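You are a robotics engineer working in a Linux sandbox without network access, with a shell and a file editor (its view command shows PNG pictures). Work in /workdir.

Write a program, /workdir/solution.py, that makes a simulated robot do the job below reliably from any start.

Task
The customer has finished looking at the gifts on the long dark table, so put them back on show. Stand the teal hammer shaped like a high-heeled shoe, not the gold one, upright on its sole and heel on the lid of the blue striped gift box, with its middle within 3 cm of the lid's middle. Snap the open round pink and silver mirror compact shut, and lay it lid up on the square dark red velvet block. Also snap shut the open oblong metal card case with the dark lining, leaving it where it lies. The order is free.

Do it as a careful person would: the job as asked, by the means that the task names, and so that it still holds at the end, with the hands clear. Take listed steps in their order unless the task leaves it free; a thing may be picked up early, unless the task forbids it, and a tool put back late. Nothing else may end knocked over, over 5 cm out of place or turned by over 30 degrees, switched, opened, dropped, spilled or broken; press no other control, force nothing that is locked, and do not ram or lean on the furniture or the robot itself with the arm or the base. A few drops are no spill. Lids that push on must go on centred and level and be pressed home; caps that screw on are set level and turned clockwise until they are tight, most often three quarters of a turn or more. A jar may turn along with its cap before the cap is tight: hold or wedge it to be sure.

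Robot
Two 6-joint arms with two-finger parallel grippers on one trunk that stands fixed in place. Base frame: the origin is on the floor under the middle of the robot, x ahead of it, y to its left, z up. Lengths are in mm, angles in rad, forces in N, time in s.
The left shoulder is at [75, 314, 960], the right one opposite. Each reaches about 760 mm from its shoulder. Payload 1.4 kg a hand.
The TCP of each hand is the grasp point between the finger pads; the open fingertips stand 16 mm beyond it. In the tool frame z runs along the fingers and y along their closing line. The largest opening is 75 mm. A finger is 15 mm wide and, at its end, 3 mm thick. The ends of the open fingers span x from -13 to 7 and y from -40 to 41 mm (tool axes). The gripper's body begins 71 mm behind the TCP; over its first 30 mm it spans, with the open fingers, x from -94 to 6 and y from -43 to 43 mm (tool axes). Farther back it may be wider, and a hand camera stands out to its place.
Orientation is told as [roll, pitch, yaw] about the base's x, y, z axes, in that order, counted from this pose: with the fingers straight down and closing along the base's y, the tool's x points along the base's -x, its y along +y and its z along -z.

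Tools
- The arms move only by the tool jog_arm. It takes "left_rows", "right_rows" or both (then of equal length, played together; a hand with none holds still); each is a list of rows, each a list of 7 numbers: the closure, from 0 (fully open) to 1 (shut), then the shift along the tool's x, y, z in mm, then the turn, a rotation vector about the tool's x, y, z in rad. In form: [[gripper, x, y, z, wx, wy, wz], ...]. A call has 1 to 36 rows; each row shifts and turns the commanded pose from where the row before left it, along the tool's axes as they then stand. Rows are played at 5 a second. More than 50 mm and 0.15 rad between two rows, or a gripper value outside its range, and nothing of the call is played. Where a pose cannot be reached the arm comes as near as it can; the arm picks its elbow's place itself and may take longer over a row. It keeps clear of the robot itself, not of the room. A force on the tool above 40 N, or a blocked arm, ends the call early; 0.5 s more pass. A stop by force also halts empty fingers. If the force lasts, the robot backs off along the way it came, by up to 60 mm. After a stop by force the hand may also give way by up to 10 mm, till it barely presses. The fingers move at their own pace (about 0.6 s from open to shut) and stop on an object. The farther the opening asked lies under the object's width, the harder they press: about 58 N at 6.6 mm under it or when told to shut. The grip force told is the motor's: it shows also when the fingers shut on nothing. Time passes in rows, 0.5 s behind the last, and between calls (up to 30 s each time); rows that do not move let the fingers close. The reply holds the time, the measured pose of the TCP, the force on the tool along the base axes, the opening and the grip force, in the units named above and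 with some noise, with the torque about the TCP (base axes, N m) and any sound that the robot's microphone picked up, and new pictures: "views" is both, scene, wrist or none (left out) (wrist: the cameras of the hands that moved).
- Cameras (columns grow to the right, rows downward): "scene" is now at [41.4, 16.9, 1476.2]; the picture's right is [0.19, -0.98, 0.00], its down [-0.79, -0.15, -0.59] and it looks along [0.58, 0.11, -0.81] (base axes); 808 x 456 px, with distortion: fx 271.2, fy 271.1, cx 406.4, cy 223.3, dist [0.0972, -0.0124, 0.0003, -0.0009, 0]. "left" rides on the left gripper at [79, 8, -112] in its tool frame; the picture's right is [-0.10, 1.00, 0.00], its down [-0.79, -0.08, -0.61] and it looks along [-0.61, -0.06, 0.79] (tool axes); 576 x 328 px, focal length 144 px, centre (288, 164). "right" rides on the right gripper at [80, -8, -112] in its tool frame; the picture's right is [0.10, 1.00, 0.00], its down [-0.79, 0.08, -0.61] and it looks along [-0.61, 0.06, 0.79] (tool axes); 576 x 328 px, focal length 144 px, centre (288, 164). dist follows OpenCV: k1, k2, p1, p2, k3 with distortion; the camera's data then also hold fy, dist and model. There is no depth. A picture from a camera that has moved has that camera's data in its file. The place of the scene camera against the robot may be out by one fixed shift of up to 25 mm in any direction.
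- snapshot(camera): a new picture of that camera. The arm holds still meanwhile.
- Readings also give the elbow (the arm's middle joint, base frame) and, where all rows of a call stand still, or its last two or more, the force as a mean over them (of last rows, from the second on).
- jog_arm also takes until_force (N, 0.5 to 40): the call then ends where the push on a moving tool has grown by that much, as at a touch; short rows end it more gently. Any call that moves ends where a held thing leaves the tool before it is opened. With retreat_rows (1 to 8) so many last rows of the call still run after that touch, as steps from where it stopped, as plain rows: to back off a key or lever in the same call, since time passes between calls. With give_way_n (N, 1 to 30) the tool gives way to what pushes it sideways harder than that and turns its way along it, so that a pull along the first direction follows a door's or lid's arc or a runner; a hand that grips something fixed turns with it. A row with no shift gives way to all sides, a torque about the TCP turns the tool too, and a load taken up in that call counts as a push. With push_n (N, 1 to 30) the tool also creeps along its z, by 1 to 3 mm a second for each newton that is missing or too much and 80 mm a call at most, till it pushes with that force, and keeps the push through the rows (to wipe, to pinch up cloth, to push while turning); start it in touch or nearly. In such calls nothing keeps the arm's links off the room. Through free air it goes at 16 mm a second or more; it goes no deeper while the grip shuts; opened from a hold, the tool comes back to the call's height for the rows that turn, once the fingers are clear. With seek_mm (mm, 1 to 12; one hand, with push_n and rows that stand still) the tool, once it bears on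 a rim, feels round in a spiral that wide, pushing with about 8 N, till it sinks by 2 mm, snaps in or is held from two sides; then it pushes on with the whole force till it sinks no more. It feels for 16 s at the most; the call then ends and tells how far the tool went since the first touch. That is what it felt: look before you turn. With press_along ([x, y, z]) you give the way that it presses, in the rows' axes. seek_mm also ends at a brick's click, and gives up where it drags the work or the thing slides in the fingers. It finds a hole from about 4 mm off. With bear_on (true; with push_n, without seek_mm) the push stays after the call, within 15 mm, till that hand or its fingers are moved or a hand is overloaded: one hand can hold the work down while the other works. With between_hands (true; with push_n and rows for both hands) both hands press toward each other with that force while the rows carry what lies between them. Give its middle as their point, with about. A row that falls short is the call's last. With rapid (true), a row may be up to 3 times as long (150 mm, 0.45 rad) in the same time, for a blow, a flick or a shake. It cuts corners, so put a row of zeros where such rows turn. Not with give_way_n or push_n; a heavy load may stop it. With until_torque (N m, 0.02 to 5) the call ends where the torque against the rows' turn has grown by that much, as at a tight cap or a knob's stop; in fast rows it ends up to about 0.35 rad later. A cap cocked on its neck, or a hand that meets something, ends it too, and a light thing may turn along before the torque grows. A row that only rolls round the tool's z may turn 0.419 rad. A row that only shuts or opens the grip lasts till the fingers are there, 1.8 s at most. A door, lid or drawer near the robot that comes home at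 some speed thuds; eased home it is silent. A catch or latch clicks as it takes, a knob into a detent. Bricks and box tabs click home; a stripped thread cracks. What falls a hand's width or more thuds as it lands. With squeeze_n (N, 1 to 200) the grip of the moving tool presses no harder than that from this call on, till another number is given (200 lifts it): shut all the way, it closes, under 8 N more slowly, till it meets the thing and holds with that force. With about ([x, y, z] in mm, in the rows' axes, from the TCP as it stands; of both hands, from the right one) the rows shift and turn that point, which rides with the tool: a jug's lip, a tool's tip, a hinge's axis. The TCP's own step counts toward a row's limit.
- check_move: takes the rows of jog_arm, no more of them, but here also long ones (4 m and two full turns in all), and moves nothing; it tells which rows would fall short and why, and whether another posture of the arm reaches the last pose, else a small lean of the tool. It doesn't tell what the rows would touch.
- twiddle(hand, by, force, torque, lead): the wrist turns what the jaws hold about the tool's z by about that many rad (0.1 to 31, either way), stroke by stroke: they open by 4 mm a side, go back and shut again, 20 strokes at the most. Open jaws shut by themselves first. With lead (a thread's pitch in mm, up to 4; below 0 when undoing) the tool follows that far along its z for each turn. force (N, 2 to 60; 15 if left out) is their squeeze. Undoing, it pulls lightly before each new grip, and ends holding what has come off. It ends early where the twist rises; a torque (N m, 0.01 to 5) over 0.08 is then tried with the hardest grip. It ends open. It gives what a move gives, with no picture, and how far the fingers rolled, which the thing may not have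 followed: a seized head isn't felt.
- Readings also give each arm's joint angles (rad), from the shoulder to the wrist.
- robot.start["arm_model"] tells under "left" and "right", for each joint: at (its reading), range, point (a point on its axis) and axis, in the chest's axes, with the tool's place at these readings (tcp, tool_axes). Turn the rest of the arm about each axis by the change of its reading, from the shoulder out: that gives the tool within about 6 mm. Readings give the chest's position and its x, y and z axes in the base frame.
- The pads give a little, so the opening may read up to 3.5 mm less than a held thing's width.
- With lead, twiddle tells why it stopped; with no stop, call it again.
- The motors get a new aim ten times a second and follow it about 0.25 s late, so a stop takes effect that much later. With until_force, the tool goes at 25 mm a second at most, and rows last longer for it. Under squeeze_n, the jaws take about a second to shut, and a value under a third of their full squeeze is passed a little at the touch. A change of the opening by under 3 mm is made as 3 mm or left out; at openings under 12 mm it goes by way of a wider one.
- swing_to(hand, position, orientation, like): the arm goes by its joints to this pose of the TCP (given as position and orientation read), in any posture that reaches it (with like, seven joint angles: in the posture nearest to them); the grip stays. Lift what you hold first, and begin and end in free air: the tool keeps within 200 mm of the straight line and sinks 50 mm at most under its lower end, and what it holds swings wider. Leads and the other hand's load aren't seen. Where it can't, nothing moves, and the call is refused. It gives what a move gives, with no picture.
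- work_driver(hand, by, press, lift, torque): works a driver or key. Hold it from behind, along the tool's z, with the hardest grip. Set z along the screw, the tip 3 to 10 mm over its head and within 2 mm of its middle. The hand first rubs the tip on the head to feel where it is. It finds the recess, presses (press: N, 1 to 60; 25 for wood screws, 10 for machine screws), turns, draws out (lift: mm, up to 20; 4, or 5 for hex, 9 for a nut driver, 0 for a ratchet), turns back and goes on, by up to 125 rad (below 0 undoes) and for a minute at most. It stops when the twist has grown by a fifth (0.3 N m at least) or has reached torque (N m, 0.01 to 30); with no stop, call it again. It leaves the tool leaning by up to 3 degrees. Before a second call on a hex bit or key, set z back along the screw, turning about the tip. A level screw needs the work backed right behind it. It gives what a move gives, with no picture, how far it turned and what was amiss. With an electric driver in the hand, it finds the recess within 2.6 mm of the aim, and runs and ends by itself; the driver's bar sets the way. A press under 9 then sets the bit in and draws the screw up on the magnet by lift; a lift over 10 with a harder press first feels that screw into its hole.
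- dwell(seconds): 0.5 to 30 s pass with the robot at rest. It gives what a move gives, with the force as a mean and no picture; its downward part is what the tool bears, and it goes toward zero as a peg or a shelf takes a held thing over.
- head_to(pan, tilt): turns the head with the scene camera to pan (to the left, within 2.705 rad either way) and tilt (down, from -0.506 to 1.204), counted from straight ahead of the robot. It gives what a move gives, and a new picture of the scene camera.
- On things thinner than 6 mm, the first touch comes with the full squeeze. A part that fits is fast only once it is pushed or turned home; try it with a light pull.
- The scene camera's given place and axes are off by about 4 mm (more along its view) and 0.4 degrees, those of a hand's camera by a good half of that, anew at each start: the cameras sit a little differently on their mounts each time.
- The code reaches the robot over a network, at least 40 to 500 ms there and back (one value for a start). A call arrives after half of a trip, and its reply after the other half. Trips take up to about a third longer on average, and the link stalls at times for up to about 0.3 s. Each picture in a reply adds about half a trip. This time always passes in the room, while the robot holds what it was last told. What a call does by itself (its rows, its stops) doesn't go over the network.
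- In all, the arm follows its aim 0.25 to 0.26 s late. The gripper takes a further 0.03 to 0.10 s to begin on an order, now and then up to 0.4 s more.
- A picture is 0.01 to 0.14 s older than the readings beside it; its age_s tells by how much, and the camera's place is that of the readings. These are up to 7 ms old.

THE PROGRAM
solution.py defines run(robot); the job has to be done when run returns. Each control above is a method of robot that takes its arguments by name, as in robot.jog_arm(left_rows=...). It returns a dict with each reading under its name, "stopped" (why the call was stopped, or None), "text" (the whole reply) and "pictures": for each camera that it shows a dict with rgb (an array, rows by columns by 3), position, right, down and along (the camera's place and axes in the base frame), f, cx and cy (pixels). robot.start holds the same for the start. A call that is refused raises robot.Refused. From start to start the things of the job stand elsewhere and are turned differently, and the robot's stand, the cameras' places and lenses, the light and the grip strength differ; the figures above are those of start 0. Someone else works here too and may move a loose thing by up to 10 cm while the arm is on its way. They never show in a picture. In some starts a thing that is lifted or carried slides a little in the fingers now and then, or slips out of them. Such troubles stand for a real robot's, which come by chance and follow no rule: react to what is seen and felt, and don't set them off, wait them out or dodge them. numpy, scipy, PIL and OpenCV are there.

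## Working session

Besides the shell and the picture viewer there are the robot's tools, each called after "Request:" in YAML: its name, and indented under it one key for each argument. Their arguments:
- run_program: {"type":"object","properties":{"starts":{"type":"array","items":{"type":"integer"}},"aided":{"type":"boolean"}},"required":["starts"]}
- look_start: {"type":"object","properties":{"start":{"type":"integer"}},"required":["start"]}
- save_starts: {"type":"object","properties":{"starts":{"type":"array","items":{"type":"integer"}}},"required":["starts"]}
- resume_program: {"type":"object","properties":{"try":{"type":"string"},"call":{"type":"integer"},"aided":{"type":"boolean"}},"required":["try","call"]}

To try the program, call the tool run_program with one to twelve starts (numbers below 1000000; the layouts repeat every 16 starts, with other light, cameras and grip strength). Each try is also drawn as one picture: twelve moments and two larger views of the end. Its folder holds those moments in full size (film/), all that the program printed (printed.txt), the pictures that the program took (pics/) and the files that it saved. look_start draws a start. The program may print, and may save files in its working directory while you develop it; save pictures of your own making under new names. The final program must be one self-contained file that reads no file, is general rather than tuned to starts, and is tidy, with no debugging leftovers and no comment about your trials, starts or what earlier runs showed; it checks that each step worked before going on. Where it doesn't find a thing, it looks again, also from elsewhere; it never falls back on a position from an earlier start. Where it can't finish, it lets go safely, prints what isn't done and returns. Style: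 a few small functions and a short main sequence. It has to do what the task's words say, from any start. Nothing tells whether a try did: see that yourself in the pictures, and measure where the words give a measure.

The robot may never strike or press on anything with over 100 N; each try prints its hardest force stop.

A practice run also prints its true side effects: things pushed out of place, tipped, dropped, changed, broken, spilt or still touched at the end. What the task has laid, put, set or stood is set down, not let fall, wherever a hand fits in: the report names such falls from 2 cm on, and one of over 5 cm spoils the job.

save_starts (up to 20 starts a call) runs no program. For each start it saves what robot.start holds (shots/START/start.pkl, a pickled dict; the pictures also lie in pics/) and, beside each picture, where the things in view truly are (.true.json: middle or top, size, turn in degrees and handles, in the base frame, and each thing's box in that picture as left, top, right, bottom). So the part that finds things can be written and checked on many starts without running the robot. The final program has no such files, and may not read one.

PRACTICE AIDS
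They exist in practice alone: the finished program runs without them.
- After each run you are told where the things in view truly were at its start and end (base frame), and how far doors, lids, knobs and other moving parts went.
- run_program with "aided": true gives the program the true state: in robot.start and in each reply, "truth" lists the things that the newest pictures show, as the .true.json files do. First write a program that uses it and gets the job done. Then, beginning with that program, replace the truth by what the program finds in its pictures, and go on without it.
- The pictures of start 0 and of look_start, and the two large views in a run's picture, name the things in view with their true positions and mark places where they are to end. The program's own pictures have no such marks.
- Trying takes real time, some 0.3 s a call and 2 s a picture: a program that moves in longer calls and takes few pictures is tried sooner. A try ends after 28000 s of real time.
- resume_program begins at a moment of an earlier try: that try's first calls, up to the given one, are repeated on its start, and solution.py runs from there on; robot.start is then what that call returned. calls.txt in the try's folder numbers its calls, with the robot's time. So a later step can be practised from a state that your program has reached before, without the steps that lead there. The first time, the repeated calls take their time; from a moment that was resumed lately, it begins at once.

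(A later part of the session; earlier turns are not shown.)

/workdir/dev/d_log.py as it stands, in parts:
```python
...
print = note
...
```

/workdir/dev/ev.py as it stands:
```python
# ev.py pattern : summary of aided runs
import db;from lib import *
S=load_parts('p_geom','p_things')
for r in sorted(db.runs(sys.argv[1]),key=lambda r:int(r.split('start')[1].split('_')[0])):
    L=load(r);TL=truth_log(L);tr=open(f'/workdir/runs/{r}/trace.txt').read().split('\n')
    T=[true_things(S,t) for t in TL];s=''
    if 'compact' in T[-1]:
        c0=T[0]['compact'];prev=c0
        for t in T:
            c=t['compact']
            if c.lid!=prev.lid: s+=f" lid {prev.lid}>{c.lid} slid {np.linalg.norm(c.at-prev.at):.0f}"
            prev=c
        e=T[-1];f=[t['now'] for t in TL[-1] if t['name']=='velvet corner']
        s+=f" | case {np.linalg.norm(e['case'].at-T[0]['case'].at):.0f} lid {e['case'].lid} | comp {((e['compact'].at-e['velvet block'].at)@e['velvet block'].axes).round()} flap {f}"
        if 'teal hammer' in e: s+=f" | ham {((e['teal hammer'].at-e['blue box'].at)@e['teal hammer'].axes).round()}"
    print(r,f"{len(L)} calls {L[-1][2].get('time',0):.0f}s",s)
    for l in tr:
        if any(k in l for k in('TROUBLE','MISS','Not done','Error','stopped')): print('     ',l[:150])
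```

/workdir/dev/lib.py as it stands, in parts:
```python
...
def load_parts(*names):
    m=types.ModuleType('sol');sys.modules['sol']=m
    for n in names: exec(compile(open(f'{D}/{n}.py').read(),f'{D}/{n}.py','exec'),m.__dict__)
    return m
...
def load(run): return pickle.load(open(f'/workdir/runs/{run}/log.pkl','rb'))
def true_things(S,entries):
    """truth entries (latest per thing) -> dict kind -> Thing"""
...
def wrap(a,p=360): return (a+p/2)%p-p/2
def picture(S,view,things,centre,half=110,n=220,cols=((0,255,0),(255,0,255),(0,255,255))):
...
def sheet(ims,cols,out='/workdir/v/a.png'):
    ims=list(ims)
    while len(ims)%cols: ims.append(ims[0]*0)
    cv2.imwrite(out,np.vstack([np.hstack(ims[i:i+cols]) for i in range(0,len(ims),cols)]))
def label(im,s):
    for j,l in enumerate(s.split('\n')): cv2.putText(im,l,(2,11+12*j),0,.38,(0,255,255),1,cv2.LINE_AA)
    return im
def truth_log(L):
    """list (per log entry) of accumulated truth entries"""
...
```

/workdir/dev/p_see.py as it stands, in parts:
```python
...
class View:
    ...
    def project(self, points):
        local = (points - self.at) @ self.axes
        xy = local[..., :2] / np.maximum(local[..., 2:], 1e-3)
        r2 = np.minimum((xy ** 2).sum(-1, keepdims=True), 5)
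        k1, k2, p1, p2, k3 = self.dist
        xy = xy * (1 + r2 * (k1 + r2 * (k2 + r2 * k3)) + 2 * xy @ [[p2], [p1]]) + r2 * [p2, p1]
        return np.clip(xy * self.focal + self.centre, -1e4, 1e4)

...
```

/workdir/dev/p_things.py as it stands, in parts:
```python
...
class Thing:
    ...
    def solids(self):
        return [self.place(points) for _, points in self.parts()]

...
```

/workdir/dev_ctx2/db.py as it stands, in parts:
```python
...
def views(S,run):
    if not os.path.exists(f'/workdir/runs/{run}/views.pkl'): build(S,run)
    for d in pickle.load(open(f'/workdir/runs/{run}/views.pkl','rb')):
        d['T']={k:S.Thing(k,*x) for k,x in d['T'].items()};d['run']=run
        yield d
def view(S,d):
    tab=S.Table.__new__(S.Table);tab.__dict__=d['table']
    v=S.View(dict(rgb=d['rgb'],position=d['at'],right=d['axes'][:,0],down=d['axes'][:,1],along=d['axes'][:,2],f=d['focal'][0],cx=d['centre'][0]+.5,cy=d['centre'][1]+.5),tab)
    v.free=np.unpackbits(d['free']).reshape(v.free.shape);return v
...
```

Request:
run_program:
  starts: [3,4,8,9,10,11]
  aided: true

```text
start 3: the program ran to its end; ended at 846 s after 323 calls; force stops 0; side effects: none; picture: runs/010_start3/film.png
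truly, at the start (base frame, mm): shoe hammer middle [686.0, 121.0, 798.0], turned 0.0 degrees; stock box lid middle [640.0, -66.0, 823.0], turned -90.0 degrees; pink mirror compact lid middle [546.0, -388.0, 793.0], turned to 100.1 degrees (shut 0.0, open 115.0); mirror compact middle [513.0, -378.0, 763.0], turned -107.0 degrees; velvet plinth middle [714.0, -361.0, 775.0], turned 146.0 degrees; teal card case lid middle [480.0, -23.0, 803.0], turned to 100.0 degrees (shut 0.0, open 115.0); shoe hammer middle [605.0, 304.0, 798.0], turned 0.0 degrees; card case middle [480.0, -66.0, 765.0], turned -90.0 degrees; stock box lid middle [600.0, -526.0, 815.0], turned -89.0 degrees
truly, at the end (base frame, mm): shoe hammer middle [650.0, -69.0, 871.0], turned -59.0 degrees; stock box lid middle [640.0, -66.0, 823.0], turned -90.0 degrees; mirror compact middle [726.0, -362.0, 800.0], turned -161.0 degrees; velvet plinth middle [714.0, -361.0, 775.0], turned 146.0 degrees; teal card case lid middle [480.0, -67.0, 773.0], turned to -0.0 degrees (shut 0.0, open 115.0)
truly, parts that move: pink mirror compact lid turns from 0 (shut) to 115 (open) degrees: 100.1 at the start, 0 to 113.4 on the way, -0 at the end; teal card case lid turns from 0 (shut) to 115 (open) degrees: 100 at the start, -0 to 100 on the way, -0 at the end; velvet corner turns from 0 (shut) to 26 (open) degrees: 14 at the start, 14 to 14 on the way, 14 at the end; brass tack slides from 0 (shut) to 9 (open) mm: 0 at the start, 0 to 0 on the way, 0 at the end

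start 4: the program ran to its end; ended at 356 s after 159 calls; force stops 0; side effects: none; picture: runs/010_start4/film.png
truly, at the start (base frame, mm): shoe hammer middle [688.0, 261.0, 798.0], turned 0.0 degrees; stock box lid middle [660.0, 80.0, 823.0], turned -90.0 degrees; pink mirror compact lid middle [431.0, -142.0, 793.0], turned to 100.1 degrees (shut 0.0, open 115.0); mirror compact middle [421.0, -109.0, 763.0], turned -163.0 degrees; velvet plinth middle [639.0, -123.0, 775.0], turned 58.0 degrees; teal card case lid middle [500.0, 123.0, 803.0], turned to 100.0 degrees (shut 0.0, open 115.0); card case middle [500.0, 80.0, 765.0], turned -90.0 degrees; velvet corner middle [629.0, -81.0, 791.0], turned to 14.0 degrees (shut 0.0, open 26.0); shoe hammer middle [625.0, 450.0, 798.0], turned 0.0 degrees; order pad middle [470.0, 726.0, 766.0], turned -86.0 degrees
truly, at the end (base frame, mm): shoe hammer middle [665.0, 76.0, 871.0], turned -60.0 degrees; stock box lid middle [660.0, 80.0, 823.0], turned -90.0 degrees; pink mirror compact lid middle [641.0, -135.0, 800.0], turned to -0.0 degrees (shut 0.0, open 115.0); mirror compact middle [642.0, -135.0, 793.0], turned -172.0 degrees; velvet plinth middle [639.0, -123.0, 775.0], turned 58.0 degrees; teal card case lid middle [500.0, 79.0, 773.0], turned to -0.0 degrees (shut 0.0, open 115.0); order pad middle [470.0, 726.0, 766.0], turned -86.0 degrees; stock box lid middle [550.0, -526.0, 815.0], turned -89.0 degrees
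truly, parts that move: pink mirror compact lid turns from 0 (shut) to 115 (open) degrees: 100.1 at the start, -0 to 100.1 on the way, -0 at the end; teal card case lid turns from 0 (shut) to 115 (open) degrees: 100 at the start, -0 to 100 on the way, -0 at the end; velvet corner turns from 0 (shut) to 26 (open) degrees: 14 at the start, 14 to 14 on the way, 14 at the end

start 8: the program ran to its end; ended at 649 s after 187 calls; force stops 0; side effects: hammer shelf tipped; blue box was pushed out of place; blue box lid was pushed out of place; picture: runs/010_start8/film.png
truly, at the start (base frame, mm): shoe hammer middle [435.0, 381.0, 798.0], turned 0.0 degrees; stock box lid middle [540.0, 220.0, 823.0], turned -90.0 degrees; pink mirror compact lid middle [443.0, -171.0, 793.0], turned to 100.1 degrees (shut 0.0, open 115.0); mirror compact middle [436.0, -137.0, 763.0], turned -168.0 degrees; velvet plinth middle [409.0, 28.0, 775.0], turned -63.0 degrees; teal card case lid middle [380.0, 263.0, 803.0], turned to 100.0 degrees (shut 0.0, open 115.0); card case middle [380.0, 220.0, 765.0], turned -90.0 degrees; velvet corner middle [450.0, 14.0, 791.0], turned to 14.0 degrees (shut 0.0, open 26.0); stock box middle [540.0, 220.0, 794.0], turned -90.0 degrees
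truly, at the end (base frame, mm): shoe hammer middle [618.0, 280.0, 782.0], turned 22.0 degrees; stock box lid middle [563.0, 122.0, 823.0], turned -80.0 degrees; pink mirror compact lid middle [402.0, 33.0, 800.0], turned to -0.0 degrees (shut 0.0, open 115.0); mirror compact middle [402.0, 33.0, 793.0], turned 170.0 degrees; velvet plinth middle [409.0, 28.0, 775.0], turned -63.0 degrees; teal card case lid middle [380.0, 219.0, 773.0], turned to -0.0 degrees (shut 0.0, open 115.0); shoe hammer middle [505.0, 590.0, 798.0], turned 0.0 degrees; stock box lid middle [500.0, -476.0, 815.0], turned -89.0 degrees; stock box middle [500.0, -476.0, 790.0], turned -89.0 degrees
truly, parts that move: pink mirror compact lid turns from 0 (shut) to 115 (open) degrees: 100.1 at the start, -0 to 100.1 on the way, -0 at the end; teal card case lid turns from 0 (shut) to 115 (open) degrees: 100 at the start, -0 to 100 on the way, -0 at the end; velvet corner turns from 0 (shut) to 26 (open) degrees: 14 at the start, 14 to 14 on the way, 14 at the end; brass tack slides from 0 (shut) to 9 (open) mm: 0 at the start, 0 to 0 on the way, 0 at the end

start 9: the program ran to its end; ended at 338 s after 150 calls; force stops 0; side effects: none; picture: runs/010_start9/film.png
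truly, at the start (base frame, mm): shoe hammer middle [497.0, 245.0, 798.0], turned 0.0 degrees; stock box lid middle [590.0, 47.0, 823.0], turned -90.0 degrees; pink mirror compact lid middle [433.0, -102.0, 793.0], turned to 100.1 degrees (shut 0.0, open 115.0); mirror compact middle [419.0, -134.0, 763.0], turned -24.0 degrees; velvet plinth middle [569.0, -179.0, 775.0], turned 51.0 degrees; teal card case lid middle [430.0, 90.0, 803.0], turned to 100.0 degrees (shut 0.0, open 115.0); card case middle [430.0, 47.0, 765.0], turned -90.0 degrees; velvet corner middle [565.0, -136.0, 791.0], turned to 14.0 degrees (shut 0.0, open 26.0); shoe hammer middle [555.0, 417.0, 798.0], turned 0.0 degrees; stock box middle [590.0, 47.0, 794.0], turned -90.0 degrees
truly, at the end (base frame, mm): shoe hammer middle [600.0, 35.0, 871.0], turned -60.0 degrees; stock box lid middle [591.0, 47.0, 823.0], turned -90.0 degrees; pink mirror compact lid middle [571.0, -192.0, 800.0], turned to -0.0 degrees (shut 0.0, open 115.0); mirror compact middle [571.0, -192.0, 793.0], turned -4.0 degrees; velvet plinth middle [569.0, -179.0, 775.0], turned 51.0 degrees; teal card case lid middle [430.0, 46.0, 773.0], turned to -0.0 degrees (shut 0.0, open 115.0)
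truly, parts that move: pink mirror compact lid turns from 0 (shut) to 115 (open) degrees: 100.1 at the start, -0 to 100.1 on the way, -0 at the end; teal card case lid turns from 0 (shut) to 115 (open) degrees: 100 at the start, -0 to 100 on the way, -0 at the end; velvet corner turns from 0 (shut) to 26 (open) degrees: 14 at the start, 13.9 to 14 on the way, 13.9 at the end

start 10: the program ran to its end; ended at 357 s after 190 calls; force stops 0; side effects: none; picture: runs/010_start10/film.png
truly, at the start (base frame, mm): shoe hammer middle [568.0, 239.0, 798.0], turned 0.0 degrees; stock box lid middle [590.0, 17.0, 823.0], turned -90.0 degrees; pink mirror compact lid middle [462.0, -101.0, 793.0], turned to 100.1 degrees (shut 0.0, open 115.0); mirror compact middle [495.0, -114.0, 763.0], turned 68.0 degrees; velvet plinth middle [590.0, -288.0, 775.0], turned 70.0 degrees; teal card case lid middle [430.0, 60.0, 803.0], turned to 100.0 degrees (shut 0.0, open 115.0); shoe hammer middle [555.0, 387.0, 798.0], turned 0.0 degrees; card case middle [430.0, 17.0, 765.0], turned -90.0 degrees; velvet corner middle [572.0, -249.0, 791.0], turned to 14.0 degrees (shut 0.0, open 26.0); stock box middle [590.0, 17.0, 794.0], turned -90.0 degrees; stock box lid middle [550.0, -476.0, 815.0], turned -89.0 degrees
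truly, at the end (base frame, mm): shoe hammer middle [603.0, 10.0, 871.0], turned -60.0 degrees; stock box lid middle [590.0, 17.0, 823.0], turned -90.0 degrees; pink mirror compact lid middle [594.0, -293.0, 800.0], turned to -0.0 degrees (shut 0.0, open 115.0); velvet plinth middle [590.0, -288.0, 775.0], turned 70.0 degrees; teal card case lid middle [430.0, 16.0, 773.0], turned to -0.0 degrees (shut 0.0, open 115.0); order pad middle [470.0, 776.0, 766.0], turned -86.0 degrees
truly, parts that move: pink mirror compact lid turns from 0 (shut) to 115 (open) degrees: 100.1 at the start, -0 to 100.1 on the way, -0 at the end; teal card case lid turns from 0 (shut) to 115 (open) degrees: 100 at the start, -0 to 100 on the way, -0 at the end; velvet corner turns from 0 (shut) to 26 (open) degrees: 14 at the start, 14 to 14 on the way, 14 at the end; brass tack slides from 0 (shut) to 9 (open) mm: 0 at the start, 0 to 0 on the way, 0 at the end

start 11: the program ran to its end; ended at 411 s after 215 calls; force stops 3, the hardest at 40 N; side effects: none; picture: runs/010_start11/film.png
truly, at the start (base frame, mm): shoe hammer middle [541.0, 379.0, 798.0], turned 0.0 degrees; stock box lid middle [678.0, 80.0, 823.0], turned -90.0 degrees; pink mirror compact lid middle [618.0, -178.0, 793.0], turned to 100.1 degrees (shut 0.0, open 115.0); mirror compact middle [603.0, -146.0, 763.0], turned -155.0 degrees; velvet plinth middle [687.0, -290.0, 775.0], turned 52.0 degrees; teal card case lid middle [518.0, 123.0, 803.0], turned to 100.0 degrees (shut 0.0, open 115.0); shoe hammer middle [643.0, 450.0, 798.0], turned 0.0 degrees; card case middle [518.0, 80.0, 765.0], turned -90.0 degrees; order pad middle [470.0, 726.0, 766.0], turned -86.0 degrees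; velvet corner middle [682.0, -247.0, 791.0], turned to 14.0 degrees (shut 0.0, open 26.0)
truly, at the end (base frame, mm): shoe hammer middle [697.0, 75.0, 871.0], turned -60.0 degrees; stock box lid middle [679.0, 79.0, 823.0], turned -90.0 degrees; pink mirror compact lid middle [682.0, -389.0, 800.0], turned to -0.0 degrees (shut 0.0, open 115.0); mirror compact middle [682.0, -389.0, 793.0], turned 111.0 degrees; velvet plinth middle [677.0, -380.0, 775.0], turned 53.0 degrees; teal card case lid middle [519.0, 79.0, 773.0], turned to -0.0 degrees (shut 0.0, open 115.0); order pad middle [470.0, 726.0, 766.0], turned -86.0 degrees; stock box lid middle [550.0, -526.0, 815.0], turned -89.0 degrees
truly, parts that move: pink mirror compact lid turns from 0 (shut) to 115 (open) degrees: 100.1 at the start, -0 to 100.1 on the way, -0 at the end; teal card case lid turns from 0 (shut) to 115 (open) degrees: 100 at the start, -0 to 100 on the way, -0 at the end; velvet corner turns from 0 (shut) to 26 (open) degrees: 14 at the start, 13.9 to 14 on the way, 13.9 at the end; brass tack slides from 0 (shut) to 9 (open) mm: 0 at the start, 0 to 0 on the way, 0 at the end
```

```bash
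cd /workdir/dev; python3 ev.py '010*'; cut -c1-170 ../runs/010_start8/trace.txt | sed -n '/picked/,$p' | tail -60
```

```text
010_start3 324 calls 846s  lid 100>101 slid 9 lid 101>102 slid 1 lid 102>112 slid 1 lid 112>113 slid 1 lid 113>87 slid 20 lid 87>88 slid 33 lid 88>79 slid 4 lid 79>74 slid 3 lid 74>68 slid 2 lid 68>63 slid 2 lid 63>59 slid 3 lid 59>0 slid 19 | case 1 lid 0 | comp [-11.  -6.  37.] flap [14.0] | ham [ 8.  7. 73.]
      96 TROUBLE the compact can't be gripped
      108 TROUBLE the compact isn't where it was
      117 TROUBLE the compact isn't where it was
      175 TROUBLE the compact can't be made out
      196 TROUBLE the compact can't be made out
      215 TROUBLE the compact can't be made out
      232 TROUBLE the compact can't be made out
      234 Not done: laying the compact on the velvet block: the compact can't be made out.
      264   ! stopped in row 2 (left hand): the held thing left the tool; the commanded pose is now the measured one
      266 TROUBLE it slipped out of the fingers
010_start4 160 calls 356s  lid 100>30 slid 4 lid 30>16 slid 1 lid 16>8 slid 1 lid 8>0 slid 0 | case 1 lid 0 | comp [-9. -9. 30.] flap [14.0] | ham [ 6.  2. 73.]
010_start8 188 calls 649s  lid 100>23 slid 2 lid 23>14 slid 0 lid 14>8 slid 0 lid 8>0 slid 0 | case 1 lid 0 | comp [-8. -4. 30.] flap [14.0] | ham [110. 126. -14.]
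      132 MISS left [-7.4 -2.  -5.9]
      166 TROUBLE the hammer can't be made out
      172 TROUBLE there is no sign of the hammer
      175 TROUBLE there is no sign of the hammer
      178 TROUBLE there is no sign of the hammer
      181 TROUBLE there is no sign of the hammer
      184 TROUBLE there is no sign of the hammer
      187 TROUBLE there is no sign of the hammer
      187 Not done: standing the hammer on the gift box: there is no sign of the hammer.
010_start9 151 calls 338s  lid 100>5 slid 7 lid 5>0 slid 0 | case 0 lid 0 | comp [ -9. -10.  30.] flap [13.9] | ham [15.  2. 73.]
010_start10 191 calls 357s  lid 100>9 slid 2 lid 9>0 slid 0 | case 1 lid 0 | comp [-3. -5. 30.] flap [14.0] | ham [13.  8. 73.]
      131   ! stopped in row 34 (left hand): the held thing left the tool; the commanded pose is now the measured one
      133 TROUBLE it slipped out of the fingers
010_start11 216 calls 411s  lid 100>58 slid 24 lid 58>55 slid 6 lid 55>54 slid 2 lid 54>51 slid 7 lid 51>20 slid 0 lid 20>4 slid 0 lid 4>0 slid 1 | case 1 lid 0 | comp [-4. -9. 30.] flap [13.9] | ham [12. 14. 73.]
      161 MISS left [ 7.3  2.5 10.9]
      170 MISS left [ 2.1  0.1 13.7]
      199   ! stopped in row 2 (left hand): the force on the tool passed its limit at 40 N (the readings are from after the stop); the commanded pose is now
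      199 TROUBLE the hand can't get there
      201   ! stopped in row 1 (left hand): the force on the tool passed its limit at 40 N (the readings are from after the stop); the commanded pose is now
      203   ! row 2 (row 2: the arm is stretched; short by 18.0 mm and 0.0 rad) stopped in row 2 (left hand): the force on the tool passed its limit at 40 N
      204 TROUBLE the arm can't get there
81 picked 52.8
83 plan [ 460. -132.  797.] h54 t5
88 spot block velvet block (404 37 760) yaw -64 lid 0 fit 0.50 shown 0.55 rise -1.7
96 touch 1.4 [1.1 0.8 1.9] w 52.8
107 spot compact compact (401 23 790) yaw 83 lid 0 fit 0.87 shown 1.00 rise -2.8
110 spot box blue box (544 215 760) yaw -90 lid 0 fit 0.74 shown 0.90 rise -0.7
113 spot hammer teal hammer (434 381 760) yaw -0 lid 0 fit 0.77 shown 1.00 rise 5.9
113 plan [401. 381. 805.] h-0 t36 [534. 242. 878.] h-70 t36
117 check hammer [3.7 2.  5.5]
120 check hammer [4.2 1.8 6.9]
122 check hammer [3.6 1.3 7.2]
124 picked 28.6
127 plan [433. 382. 834.] h-0 t36
132 MISS left [-7.4 -2.  -5.9]
137 spot box blue box (570 104 760) yaw -76 lid 0 fit 0.42 shown 0.45 rise 5.9
148 touch -2.3 [-1.3 -1.3 -2.6] w 27.9
155 spot hammer teal hammer (645 211 833) yaw 99 lid 0 fit 0.05 shown 0.95 rise 5.9
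158 spot hammer teal hammer (657 211 833) yaw 114 lid 0 fit 0.09 shown 0.95 rise 5.9
161 spot hammer teal hammer (645 259 833) yaw 25 lid 0 fit 0.22 shown 1.00 rise 5.9
166 spot hammer teal hammer (647 228 833) yaw -58 lid 0 fit 0.14 shown 0.85 rise 5.9
166 TROUBLE the hammer can't be made out
172 TROUBLE there is no sign of the hammer
175 TROUBLE there is no sign of the hammer
178 TROUBLE there is no sign of the hammer
181 TROUBLE there is no sign of the hammer
184 TROUBLE there is no sign of the hammer
187 TROUBLE there is no sign of the hammer
187 Not done: standing the hammer on the gift box: there is no sign of the hammer.
```

View /workdir/runs/010_start8/film.png

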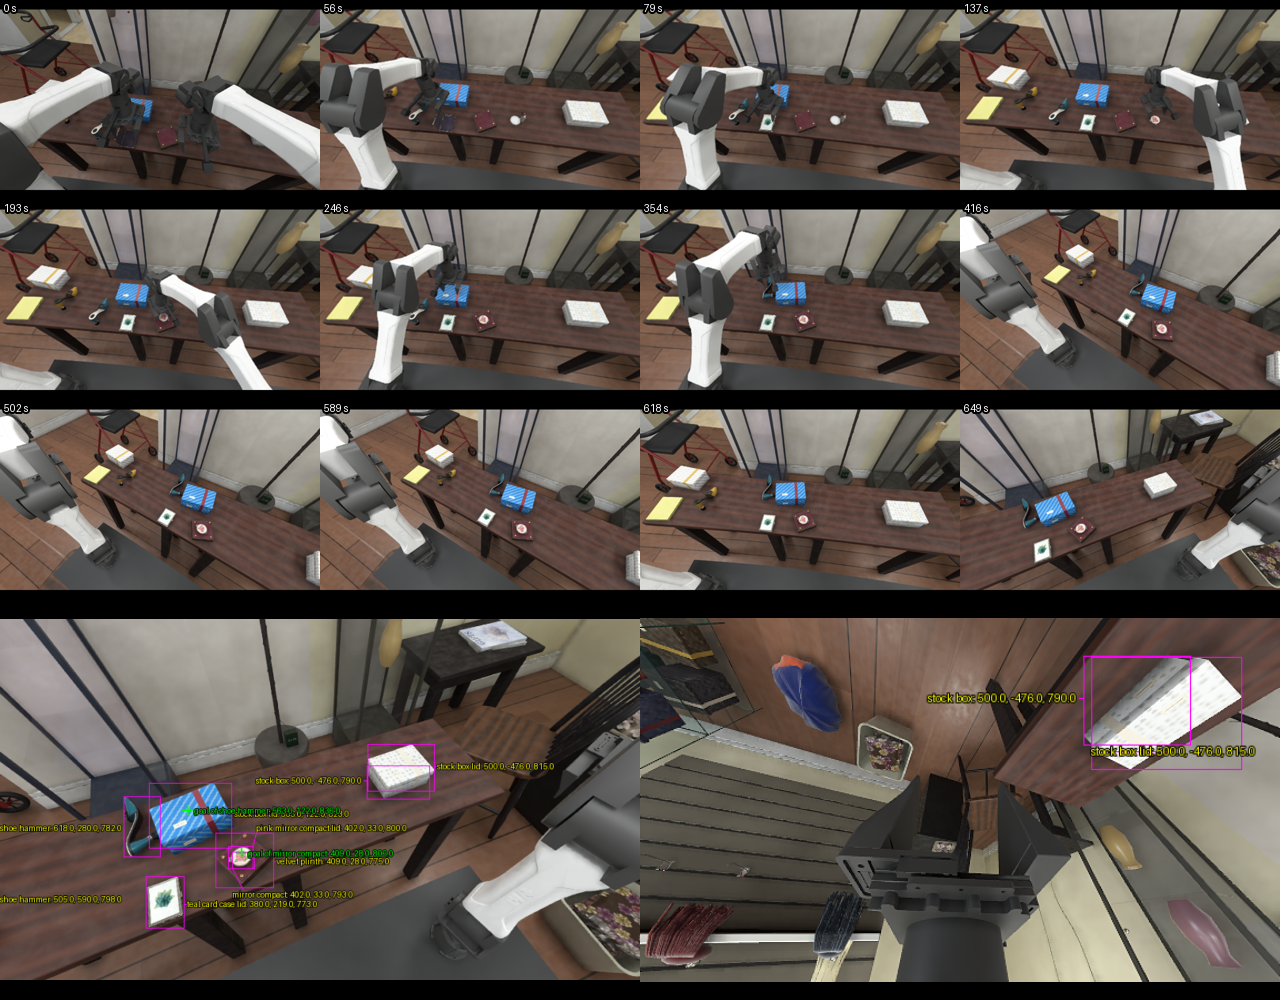

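```bash
cd /workdir/dev; cat z.py; python3 - <<'E'
from lib import *
S=load_parts('p_geom','p_things')
L=load('010_start8');TL=truth_log(L)
for i in range(123,152):
    n,k,o=L[i];T=true_things(S,TL[i]);rows=k.get('left_rows',[])
    print(i,n,len(rows),np.round(o['left_position']),np.round(o['left_orientation'],2),np.round(o['left_force']),'pic' if o.get('truth') else '',T['blue box'].at[:2],T['blue box'].yaw,[(t['centre'],t.get('yaw')) for t in TL[i] if t['name']=='shoe hammer'][0])
E
```

```text
from lib import *
from scipy.spatial.transform import Rotation as Rot
L=load(sys.argv[1]);TL=truth_log(L)
for i in range(int(sys.argv[2]),int(sys.argv[3])+1):
    n,k,o=L[i]
    for side in('left','right'):
        if side+'_rows' in k:
            r=np.array(k[side+'_rows']);po=[x[2] for x in L[:i] if side+'_position' in x[2]][-1]
            R=Rot.from_euler('xyz',po[side+'_orientation']).as_matrix()@np.diag([-1,1,-1]);d=np.zeros(3)
            for x in r: d+=R@x[1:4];R=R@Rot.from_rotvec(x[4:]).as_matrix()
            print(i,side[0],len(r),'cmd',d.round(1),'moved',(np.array(o[side+'_position'])-po[side+'_position']).round(1),'z',o[side+'_position'][2],'F',o[side+'_force'],'w',o[side+'_width'],o[side+'_finger_force'],o.get('heard',''))
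123 jog_arm 2 [405. 382. 806.] [ 0.08 -0.65 -0.06] [0. 0. 2.] pic [540. 220.] -90.0 ([435.0, 381.0, 798.0], 0.0)
124 jog_arm 2 [405. 382. 806.] [ 0.08 -0.65 -0.06] [-1.  0.  2.] pic [540. 220.] -90.0 ([435.0, 381.0, 798.0], 0.0)
125 jog_arm 3 [393. 380. 813.] [ 0.06 -0.6  -0.04] [-0.  0. -4.] pic [540. 220.] -90.0 ([421.0, 378.0, 805.0], 0.0)
126 jog_arm 3 [398. 380. 821.] [ 0.07 -0.62 -0.05] [-1.  0. -5.] pic [540. 220.] -90.0 ([426.0, 379.0, 815.0], 0.0)
127 jog_arm 2 [403. 382. 826.] [ 0.08 -0.64 -0.05] [-2. -0. -5.] pic [540. 220.] -90.0 ([430.0, 380.0, 822.0], 0.0)
128 jog_arm 5 [449. 384. 837.] [ 0.09 -0.67 -0.05] [-4. -1. -2.] pic [540. 220.] -90.0 ([473.0, 384.0, 837.0], 0.0)
129 jog_arm 2 [451. 384. 835.] [ 0.09 -0.68 -0.06] [-4.  0. -0.] pic [540. 220.] -90.0 ([477.0, 384.0, 836.0], 0.0)
130 jog_arm 2 [452. 384. 835.] [ 0.09 -0.68 -0.06] [-2. -1.  1.] pic [540. 220.] -90.0 ([478.0, 384.0, 835.0], 0.0)
131 jog_arm 2 [453. 383. 834.] [ 0.09 -0.68 -0.06] [-1.  0.  2.] pic [540. 220.] -90.0 ([479.0, 384.0, 834.0], 0.0)
132 jog_arm 2 [453. 384. 834.] [ 0.09 -0.68 -0.06] [-1. -1.  3.] pic [540. 220.] -90.0 ([479.0, 384.0, 834.0], 0.0)
133 jog_arm 36 [522. 247. 882.] [ 0.01 -0.55 -1.24] [-4.  0. -3.] pic [561. 131.] -81.0 ([525.0, 239.0, 890.0], -51.0)
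134 jog_arm 3 [530. 242. 886.] [ 0.04 -0.59 -1.27] [-3.  1. -4.] pic [563. 123.] -80.0 ([533.0, 234.0, 895.0], -56.0)
135 jog_arm 2 [533. 242. 894.] [ 0.06 -0.59 -1.28] [ 0.  0. -4.] pic [563. 123.] -80.0 ([535.0, 234.0, 901.0], -64.0)
136 jog_arm 2 [534. 242. 898.] [ 0.08 -0.6  -1.29] [ 2.  1. -4.] pic [563. 122.] -80.0 ([537.0, 234.0, 905.0], -69.0)
137 jog_arm 1 [535. 242. 898.] [ 0.08 -0.6  -1.29] [ 2.  1. -5.] pic [563. 122.] -80.0 ([537.0, 234.0, 905.0], -69.0)
138 jog_arm 2 [535. 242. 898.] [ 0.08 -0.6  -1.29] [ 0.  0. -5.] pic [563. 122.] -80.0 ([537.0, 234.0, 906.0], -69.0)
139 jog_arm 4 [536. 242. 891.] [ 0.1 -0.6 -1.3] [ 4.  1. -2.] pic [563. 122.] -80.0 ([538.0, 234.0, 899.0], -75.0)
140 jog_arm 2 [535. 243. 889.] [ 0.09 -0.6  -1.3 ] [-1. -1. -3.] pic [563. 122.] -80.0 ([537.0, 234.0, 897.0], -73.0)
141 jog_arm 2 [535. 242. 888.] [ 0.09 -0.6  -1.29] [ 3.  0. -2.] pic [563. 122.] -80.0 ([538.0, 234.0, 896.0], -73.0)
142 jog_arm 2 [535. 241. 885.] [ 0.09 -0.6  -1.3 ] [ 2.  1. -2.] pic [563. 122.] -80.0 ([538.0, 233.0, 893.0], -75.0)
143 jog_arm 2 [536. 241. 883.] [ 0.1 -0.6 -1.3] [ 0.  1. -1.] pic [563. 122.] -80.0 ([538.0, 233.0, 892.0], -76.0)
144 jog_arm 2 [537. 241. 881.] [ 0.1 -0.6 -1.3] [ 0.  0. -0.] pic [563. 122.] -80.0 ([539.0, 233.0, 889.0], -77.0)
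145 jog_arm 2 [536. 241. 876.] [ 0.1 -0.6 -1.3] [-0.  0. -0.] pic [563. 122.] -80.0 ([538.0, 233.0, 884.0], -77.0)
146 jog_arm 2 [536. 241. 872.] [ 0.1 -0.6 -1.3] [ 0.  2. -1.] pic [563. 121.] -80.0 ([539.0, 233.0, 881.0], -77.0)
147 jog_arm 2 [536. 241. 870.] [ 0.1 -0.6 -1.3] [-0.  1. -1.] pic [563. 121.] -80.0 ([538.0, 233.0, 878.0], -77.0)
148 jog_arm 2 [533. 241. 870.] [ 0.09 -0.6  -1.29] [-4. -1. -3.] pic [563. 121.] -80.0 ([535.0, 233.0, 878.0], -72.0)
149 jog_arm 2 [535. 241. 872.] [ 0.09 -0.6  -1.3 ] [-2. -0. -1.] pic [563. 122.] -80.0 ([535.0, 240.0, 842.0], -40.0)
150 jog_arm 2 [538. 241. 875.] [ 0.1  -0.61 -1.3 ] [ 3.  0. -2.] pic [563. 122.] -80.0 ([545.0, 242.0, 841.0], -3.0)
151 jog_arm 7 [540. 239. 939.] [ 0.11 -0.61 -1.31] [-1. -1. -3.] pic [563. 122.] -80.0 ([618.0, 280.0, 782.0], 22.0)
```

```bash
cd /workdir/dev; cut -c1-130 ../runs/010_start3/trace.txt | sed -n '1,75p' | grep -v survey; echo; cut -c1-150 ../runs/010_start11/trace.txt | grep -v survey
```

```text
10 spot case case (481 -68 760) yaw -91 lid 100 fit 0.80 shown 0.97 rise 0.0
10 plan [474.  -2. 838.] h29 t24
14 check case [ 1.  -1.2  0.8]
19   ! click
23 touch 1.4 [2.  1.2 1.9] w 0.0
28 spot case case (483 -67 760) yaw -90 lid 0 fit 0.75 shown 1.00 rise 2.1
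31 spot compact compact (517 -382 760) yaw 158 lid 100 fit 0.76 shown 1.00 rise 2.1
31 plan [ 565. -403.  823.] h-10 t24
34 check compact [-0.8  2.4 -0.3]
42 touch -4.6 [ 1.2 -0.4 -4.7] w 0.0
47 spot compact compact (545 -320 760) yaw -72 lid 0 fit 0.82 shown 1.00 rise 2.1
50 spot compact compact (545 -320 760) yaw -125 lid 0 fit 0.84 shown 1.00 rise 2.1
50 plan [ 539. -322.  809.] h-2 t8
53 check compact [ 1.2 -1.9  0.6]
65 touch -4.8 [ 0.7  0.2 -4.3] w 0.0
70 spot compact compact (541 -327 760) yaw -112 lid 0 fit 0.78 shown 1.00 rise 2.1
74 spot block velvet block (717 -366 760) yaw 147 lid 0 fit 0.73 shown 1.00 rise 3.4
78 spot compact compact (542 -327 760) yaw -119 lid 0 fit 0.80 shown 1.00 rise 3.4
78 plan [ 535. -328.  772.] h12 t45 [ 718. -364.  802.] h-6 t45
83 check compact [-0.8 -2.6 -2.6]
86 check compact [ 3.  -2.6  6.7]
93 touch -2.7 [ 2.4  0.3 -2.2] w 71.8
96 TROUBLE the compact can't be gripped
101 spot compact compact (540 -400 760) yaw -78 lid 100 fit 0.71 shown 1.00 rise 3.4
104 spot compact compact (539 -397 760) yaw 95 lid 0 fit 0.71 shown 1.00 rise 3.4
104 plan [ 534. -392.  772.] h-41 t45 [ 718. -364.  802.] h-6 t45
108 TROUBLE the compact isn't where it was
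113 spot compact compact (539 -397 760) yaw 72 lid 0 fit 0.85 shown 1.00 rise 3.4
113 plan [ 535. -390.  772.] h-56 t45 [ 718. -364.  802.] h-6 t45
117 TROUBLE the compact isn't where it was
122 spot compact compact (537 -398 760) yaw 39 lid 0 fit 0.80 shown 1.00 rise 3.4
122 plan [ 530. -396.  772.] h-12 t45 [ 718. -364.  802.] h-6 t45
126 check compact [-1.6 -0.4 -2.8]
129 check compact [-1.7 -1.1 -4.5]
136 touch 6.9 [-0.7  1.1  7.8] w 71.8
138   ! click
138 picked 52.7
140 plan [ 557. -355.  799.] h-12 t45
145 spot block velvet block (716 -366 760) yaw 146 lid 0 fit 0.50 shown 0.99 rise 2.9
159 touch 5.6 [ 4.7 -0.6  6. ] w 52.7
166 spot compact compact (677 -343 790) yaw 6 lid 100 fit 0.23 shown 1.00 rise 2.9
169 spot compact compact (729 -515 760) yaw 130 lid 0 fit 0.24 shown 0.41 rise 2.9
172 spot compact compact (626 -466 760) yaw -172 lid 100 fit 0.46 shown 0.64 rise 2.9
175 spot compact compact (736 -352 760) yaw 0 lid 100 fit 0.28 shown 1.00 rise 2.9
175 TROUBLE the compact can't be made out
183 spot compact compact (754 -361 760) yaw 59 lid 0 fit 0.44 shown 1.00 rise 2.9
188 spot compact compact (603 -470 760) yaw -108 lid 100 fit 0.31 shown 0.54 rise 2.9
192 spot compact compact (608 -422 760) yaw -178 lid 0 fit 0.41 shown 0.66 rise 2.9
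196 spot compact compact (735 -360 760) yaw -18 lid 100 fit 0.46 shown 0.96 rise 2.9
196 TROUBLE the compact can't be made out
204 spot compact compact (754 -361 760) yaw 51 lid 0 fit 0.44 shown 1.00 rise 2.9
209 spot compact compact (602 -470 760) yaw -134 lid 100 fit 0.32 shown 0.55 rise 2.9
212 spot compact compact (607 -423 760) yaw -177 lid 0 fit 0.42 shown 0.65 rise 2.9
215 spot compact compact (684 -356 790) yaw -20 lid 100 fit 0.52 shown 0.94 rise 2.9
215 TROUBLE the compact can't be made out

10 spot case case (519 71 760) yaw -89 lid 100 fit 0.85 shown 0.99 rise -5.4
10 plan [514. 143. 840.] h-27 t8
13 check case [ 1.4  4.8 -2.5]
21   ! click
25 touch -2.1 [ 0.9 -0.3 -1.6] w 0.0
30 spot case case (518 74 760) yaw 91 lid 0 fit 0.75 shown 1.00 rise -9.7
37 spot compact compact (605 -145 760) yaw 111 lid 100 fit 0.86 shown 1.00 rise 0.0
37 plan [ 617. -204.  822.] h16 t32
40 check compact [ 2.7 -2.   0.7]
52 touch -6.8 [-3.  -0.8 -6. ] w 0.0
57 spot compact compact (605 -103 760) yaw 77 lid 50 fit 0.70 shown 1.00 rise 0.0
57 plan [ 592. -129.  825.] h20 t24
60 check compact [-0.6  2.9  0.8]
66   ! click
71 touch 5.2 [3.1 1.3 6.4] w 0.0
76 spot compact compact (609 -102 760) yaw 76 lid 0 fit 0.85 shown 1.00 rise 0.0
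79 spot block velvet block (677 -383 760) yaw 53 lid 0 fit 0.77 shown 1.00 rise -2.1
82 spot block velvet block (677 -384 760) yaw 53 lid 0 fit 0.75 shown 1.00 rise -0.9
85 spot compact compact (607 -99 760) yaw 82 lid 0 fit 0.82 shown 1.00 rise -0.9
85 plan [ 601. -103.  773.] h35 t40 [ 671. -389.  803.] h-24 t40
89 check compact [ 3.3 -2.3  2. ]
93 check compact [ 2.7 -2.7  0.6]
100 touch 5.4 [0.5 0.3 6.3] w 71.9
102 picked 52.8
106 plan [ 605. -106.  802.] h35 t40
110 spot block velvet block (677 -387 760) yaw 53 lid 0 fit 0.70 shown 0.97 rise 0.4
119 touch 7.8 [ 5.8 -1.5  8.9] w 52.8
126 spot compact compact (687 -393 790) yaw -147 lid 0 fit 0.70 shown 1.00 rise 0.4
132 spot box blue box (682 72 760) yaw -90 lid 0 fit 0.72 shown 1.00 rise -7.8
135 spot hammer teal hammer (542 383 760) yaw 0 lid 0 fit 0.72 shown 1.00 rise 0.9
135 plan [509. 382. 805.] h0 t60 [667.  97. 878.] h-60 t60
141 check hammer [ 3.7 -1.3 11. ]
144 check hammer [ 2.7 -4.  12.5]
150 check hammer [ 1.4 -5.5 13.4]
156 picked 26.5
161 MISS left [ 7.3  2.5 10.9]
161 plan [512. 336. 844.] h0 t60
165 spot box blue box (713 68 760) yaw -123 lid 0 fit 0.75 shown 0.79 rise -0.7
170 MISS left [ 2.1  0.1 13.7]
171 spot box blue box (705 66 760) yaw -176 lid 0 fit 0.75 shown 0.75 rise -0.7
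182 touch 16.7 [-0.4 -0.6 23.6] w 26.5
185   ! row 4 (row 4: the arm is stretched; short by 18.0 mm and 0.0 rad)
192 spot hammer teal hammer (713 71 833) yaw -59 lid 0 fit 0.48 shown 1.00 rise -8.4
192 plan [696. 100. 878.] h-59 t60 [675.  91. 878.] h-59 t60
199   ! stopped in row 2 (left hand): the force on the tool passed its limit at 40 N (the readings are from after the stop); the commanded pose is now
199 TROUBLE the hand can't get there
200   ! row 3 (row 3: the arm is stretched; short by 16.0 mm and 0.0 rad)
201   ! stopped in row 1 (left hand): the force on the tool passed its limit at 40 N (the readings are from after the stop); the commanded pose is now
202   ! row 2 (row 2: the arm is stretched; short by 11.0 mm and 0.0 rad)
203   ! row 2 (row 2: the arm is stretched; short by 18.0 mm and 0.0 rad) stopped in row 2 (left hand): the force on the tool passed its limit at 40 N
204   ! row 2 (row 2: the arm is stretched; short by 11.0 mm and 0.0 rad)
204 TROUBLE the arm can't get there
205   ! row 3 (row 3: the arm is stretched; short by 16.0 mm and 0.0 rad)
207   ! row 2 (row 2: the arm is stretched; short by 16.0 mm and 0.0 rad)
208   ! row 1 (row 1: the arm is stretched; short by 9.0 mm and 0.0 rad)
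212 spot hammer teal hammer (703 70 833) yaw -59 lid 0 fit 0.50 shown 1.00 rise -9.4
```

```bash
cd /workdir/dev; cat w2.py; python3 - <<'E'
from lib import *
S=load_parts('p_geom','p_things')
for run,a,b in(('010_start3',33,48),('010_start11',39,56)):
  L=load(run);TL=truth_log(L)
  for i in range(a,b):
    n,k,o=L[i];rows=k.get('right_rows',[])
    print(i,len(rows),np.round(o['right_position']),[(t['centre'],t.get('yaw'),t.get('now')) for t in TL[i] if 'compact' in t['name']])
E
```

```text
# w2.py run:idx,idx ... 
from lib import *
ims=[];box=(0,260,110,470);sc=1
for a in sys.argv[1:]:
    if a.startswith('box='): box=tuple(map(int,a[4:].split(',')));continue
    if a.startswith('sc='): sc=float(a[3:]);continue
    run,ii=a.split(':');L=load(run)
    for i in map(int,ii.split(',')):
        for c,p in L[i][2].get('pictures',{}).items():
            im=p['rgb'][...,::-1];im=im[box[0]:box[1],box[2]:box[3]] if c!='scene' else cv2.resize(im[100:330,200:520],(box[3]-box[2],box[1]-box[0]))
            im=cv2.resize(im,None,fx=sc,fy=sc,interpolation=cv2.INTER_CUBIC)
            ims.append(label((255*(im/255)**.75).astype(np.uint8).copy(),f'{run} {i}'))
sheet(ims,min(int(1850/ims[0].shape[1]),len(ims)))
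33 3 [ 565. -403.  866.] [([513.0, -378.0, 763.0], -107.0, None), ([546.0, -388.0, 793.0], None, 100.1)]
34 1 [ 565. -403.  866.] [([513.0, -378.0, 763.0], -107.0, None), ([546.0, -388.0, 793.0], None, 100.1)]
35 2 [ 565. -403.  866.] [([513.0, -378.0, 763.0], -107.0, None), ([546.0, -388.0, 793.0], None, 100.1)]
36 5 [ 567. -403.  825.] [([544.0, -318.0, 763.0], 163.0, None), ([533.0, -352.0, 793.0], None, 100.1)]
37 2 [ 565. -402.  821.] [([544.0, -318.0, 763.0], 163.0, None), ([533.0, -352.0, 793.0], None, 100.1)]
38 15 [ 503. -379.  783.] [([544.0, -318.0, 763.0], 163.0, None), ([533.0, -352.0, 793.0], None, 100.1)]
39 2 [ 505. -379.  779.] [([544.0, -318.0, 763.0], 163.0, None), ([533.0, -352.0, 793.0], None, 100.1)]
40 2 [ 506. -380.  780.] [([544.0, -318.0, 763.0], 163.0, None), ([533.0, -352.0, 793.0], None, 100.1)]
41 2 [ 509. -380.  780.] [([544.0, -318.0, 763.0], 163.0, None), ([533.0, -352.0, 793.0], None, 100.1)]
42 2 [ 507. -379.  780.] [([544.0, -318.0, 763.0], 163.0, None), ([533.0, -352.0, 793.0], None, 100.1)]
43 7 [ 503. -378.  837.] [([544.0, -318.0, 763.0], 163.0, None), ([533.0, -352.0, 793.0], None, 100.1)]
44 2 [ 504. -379.  840.] [([544.0, -318.0, 763.0], 163.0, None), ([533.0, -352.0, 793.0], None, 100.1)]
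45 11 [ 493. -378.  882.] [([544.0, -318.0, 763.0], 163.0, None), ([533.0, -352.0, 793.0], None, 100.1)]
46 2 [ 491. -378.  874.] [([544.0, -318.0, 763.0], 163.0, None), ([533.0, -352.0, 793.0], None, 100.1)]
47 1 [ 491. -378.  874.] [([544.0, -318.0, 763.0], 163.0, None), ([533.0, -352.0, 793.0], None, 100.1)]
39 2 [ 617. -205.  866.] [([603.0, -146.0, 763.0], -155.0, None), ([618.0, -178.0, 793.0], None, 100.1)]
40 1 [ 617. -205.  866.] [([603.0, -146.0, 763.0], -155.0, None), ([618.0, -178.0, 793.0], None, 100.1)]
41 2 [ 618. -205.  864.] [([603.0, -146.0, 763.0], -155.0, None), ([618.0, -178.0, 793.0], None, 100.1)]
42 5 [ 617. -204.  828.] [([603.0, -146.0, 763.0], -155.0, None), ([618.0, -178.0, 793.0], None, 100.1)]
43 2 [ 617. -204.  821.] [([603.0, -146.0, 763.0], -155.0, None), ([618.0, -178.0, 793.0], None, 100.1)]
44 15 [ 601. -149.  800.] [([604.0, -122.0, 763.0], -168.0, None), ([608.0, -137.0, 792.0], None, 58.1)]
45 2 [ 598. -145.  796.] [([605.0, -116.0, 763.0], -172.0, None), ([607.0, -130.0, 791.0], None, 55.3)]
46 2 [ 595. -145.  793.] [([605.0, -114.0, 763.0], -175.0, None), ([606.0, -128.0, 791.0], None, 55.2)]
47 2 [ 591. -146.  787.] [([605.0, -112.0, 763.0], -178.0, None), ([606.0, -125.0, 791.0], None, 54.4)]
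48 2 [ 591. -145.  781.] [([605.0, -110.0, 763.0], -179.0, None), ([606.0, -124.0, 791.0], None, 54.4)]
49 2 [ 591. -145.  779.] [([605.0, -110.0, 763.0], -179.0, None), ([606.0, -123.0, 791.0], None, 54.4)]
50 2 [ 591. -145.  779.] [([605.0, -110.0, 763.0], -179.0, None), ([606.0, -123.0, 791.0], None, 54.4)]
51 2 [ 591. -145.  779.] [([605.0, -110.0, 763.0], -179.0, None), ([606.0, -123.0, 791.0], None, 54.4)]
52 2 [ 591. -145.  780.] [([605.0, -110.0, 763.0], -179.0, None), ([606.0, -123.0, 791.0], None, 54.4)]
53 7 [ 589. -144.  821.] [([605.0, -110.0, 763.0], -179.0, None), ([606.0, -123.0, 791.0], None, 54.4)]
54 2 [ 589. -144.  821.] [([604.0, -103.0, 763.0], 169.0, None), ([602.0, -115.0, 790.0], None, 50.7)]
55 10 [ 558. -156.  877.] [([604.0, -103.0, 763.0], 169.0, None), ([602.0, -115.0, 790.0], None, 50.7)]
```

```bash
cd /workdir/dev; python3 - <<'E'
import db;from lib import *
S=load_parts('p_geom','p_things','p_see','p_arm')
ims=[]
for run,ii in(('010_start3',(47,50,70,78,86,101,104,113,122,129,166,183)),('010_start11',(37,57,76))):
  for d in db.views(S,run):
    if d['i'] in ii:
        v=db.view(S,d);t=d['T']['compact'];ims.append(label(picture(S,v,[],t.at+[0,0,20],70,260),f"{run} {d['i']}\n{t.at} {wrap(t.yaw):.0f} lid {t.lid}"))
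sheet(ims,5)
E
```

```text
(no output)
```

View /workdir/v/a.png

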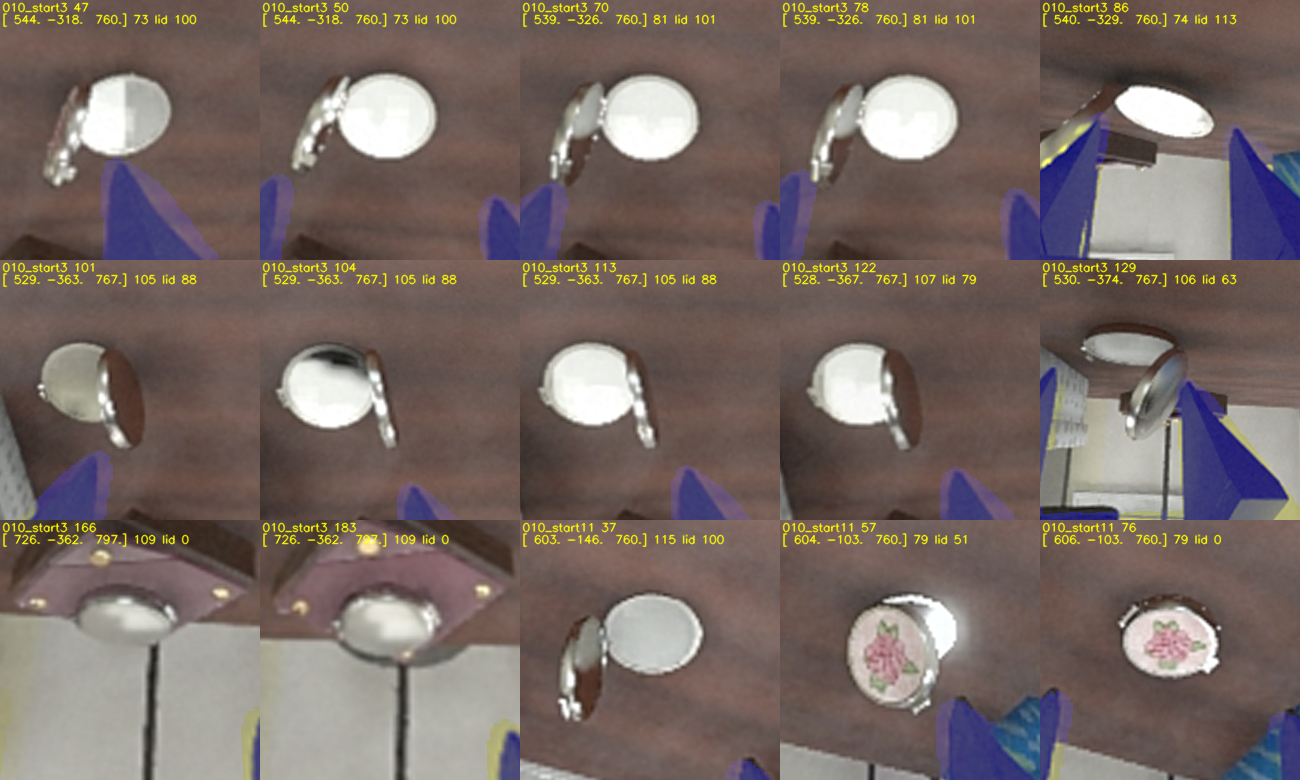

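```bash
cd /workdir/dev; python3 - <<'E'
import db;from lib import *
S=load_parts('p_geom','p_things','p_see','p_arm')
ims=[]
for run,ii in(('010_start11',(132,165,192)),('010_start8',(137,)),('010_start4',None),('010_start9',None)):
  N=pickle.load(open(f'../runs/{run}/notes.pkl','rb'))
  if ii is None: ii=[[n[0] for n in N if n[2]=='box'][-1]]
  for d in db.views(S,run):
    if d['i'] in ii:
        v=db.view(S,d);t=d['T']['blue box'];im=(255*(v.rgb[...,::-1]/255)**.75).astype(np.uint8).copy()
        n=[n for n in N if n[0]==d['i']][0];v.at[2]+=n[4]['rise']
        for th,c in((t,(0,255,0)),(S.Thing(**n[3]),(255,0,255))):
            for s in th.solids(): cv2.polylines(im,[cv2.convexHull(np.int32(v.project(s)))],True,c,1)
        ims.append(label(im,f"{run} {d['i']} cam {v.at.round()}"))
sheet(ims,3)
E
```

```text
(no output)
```

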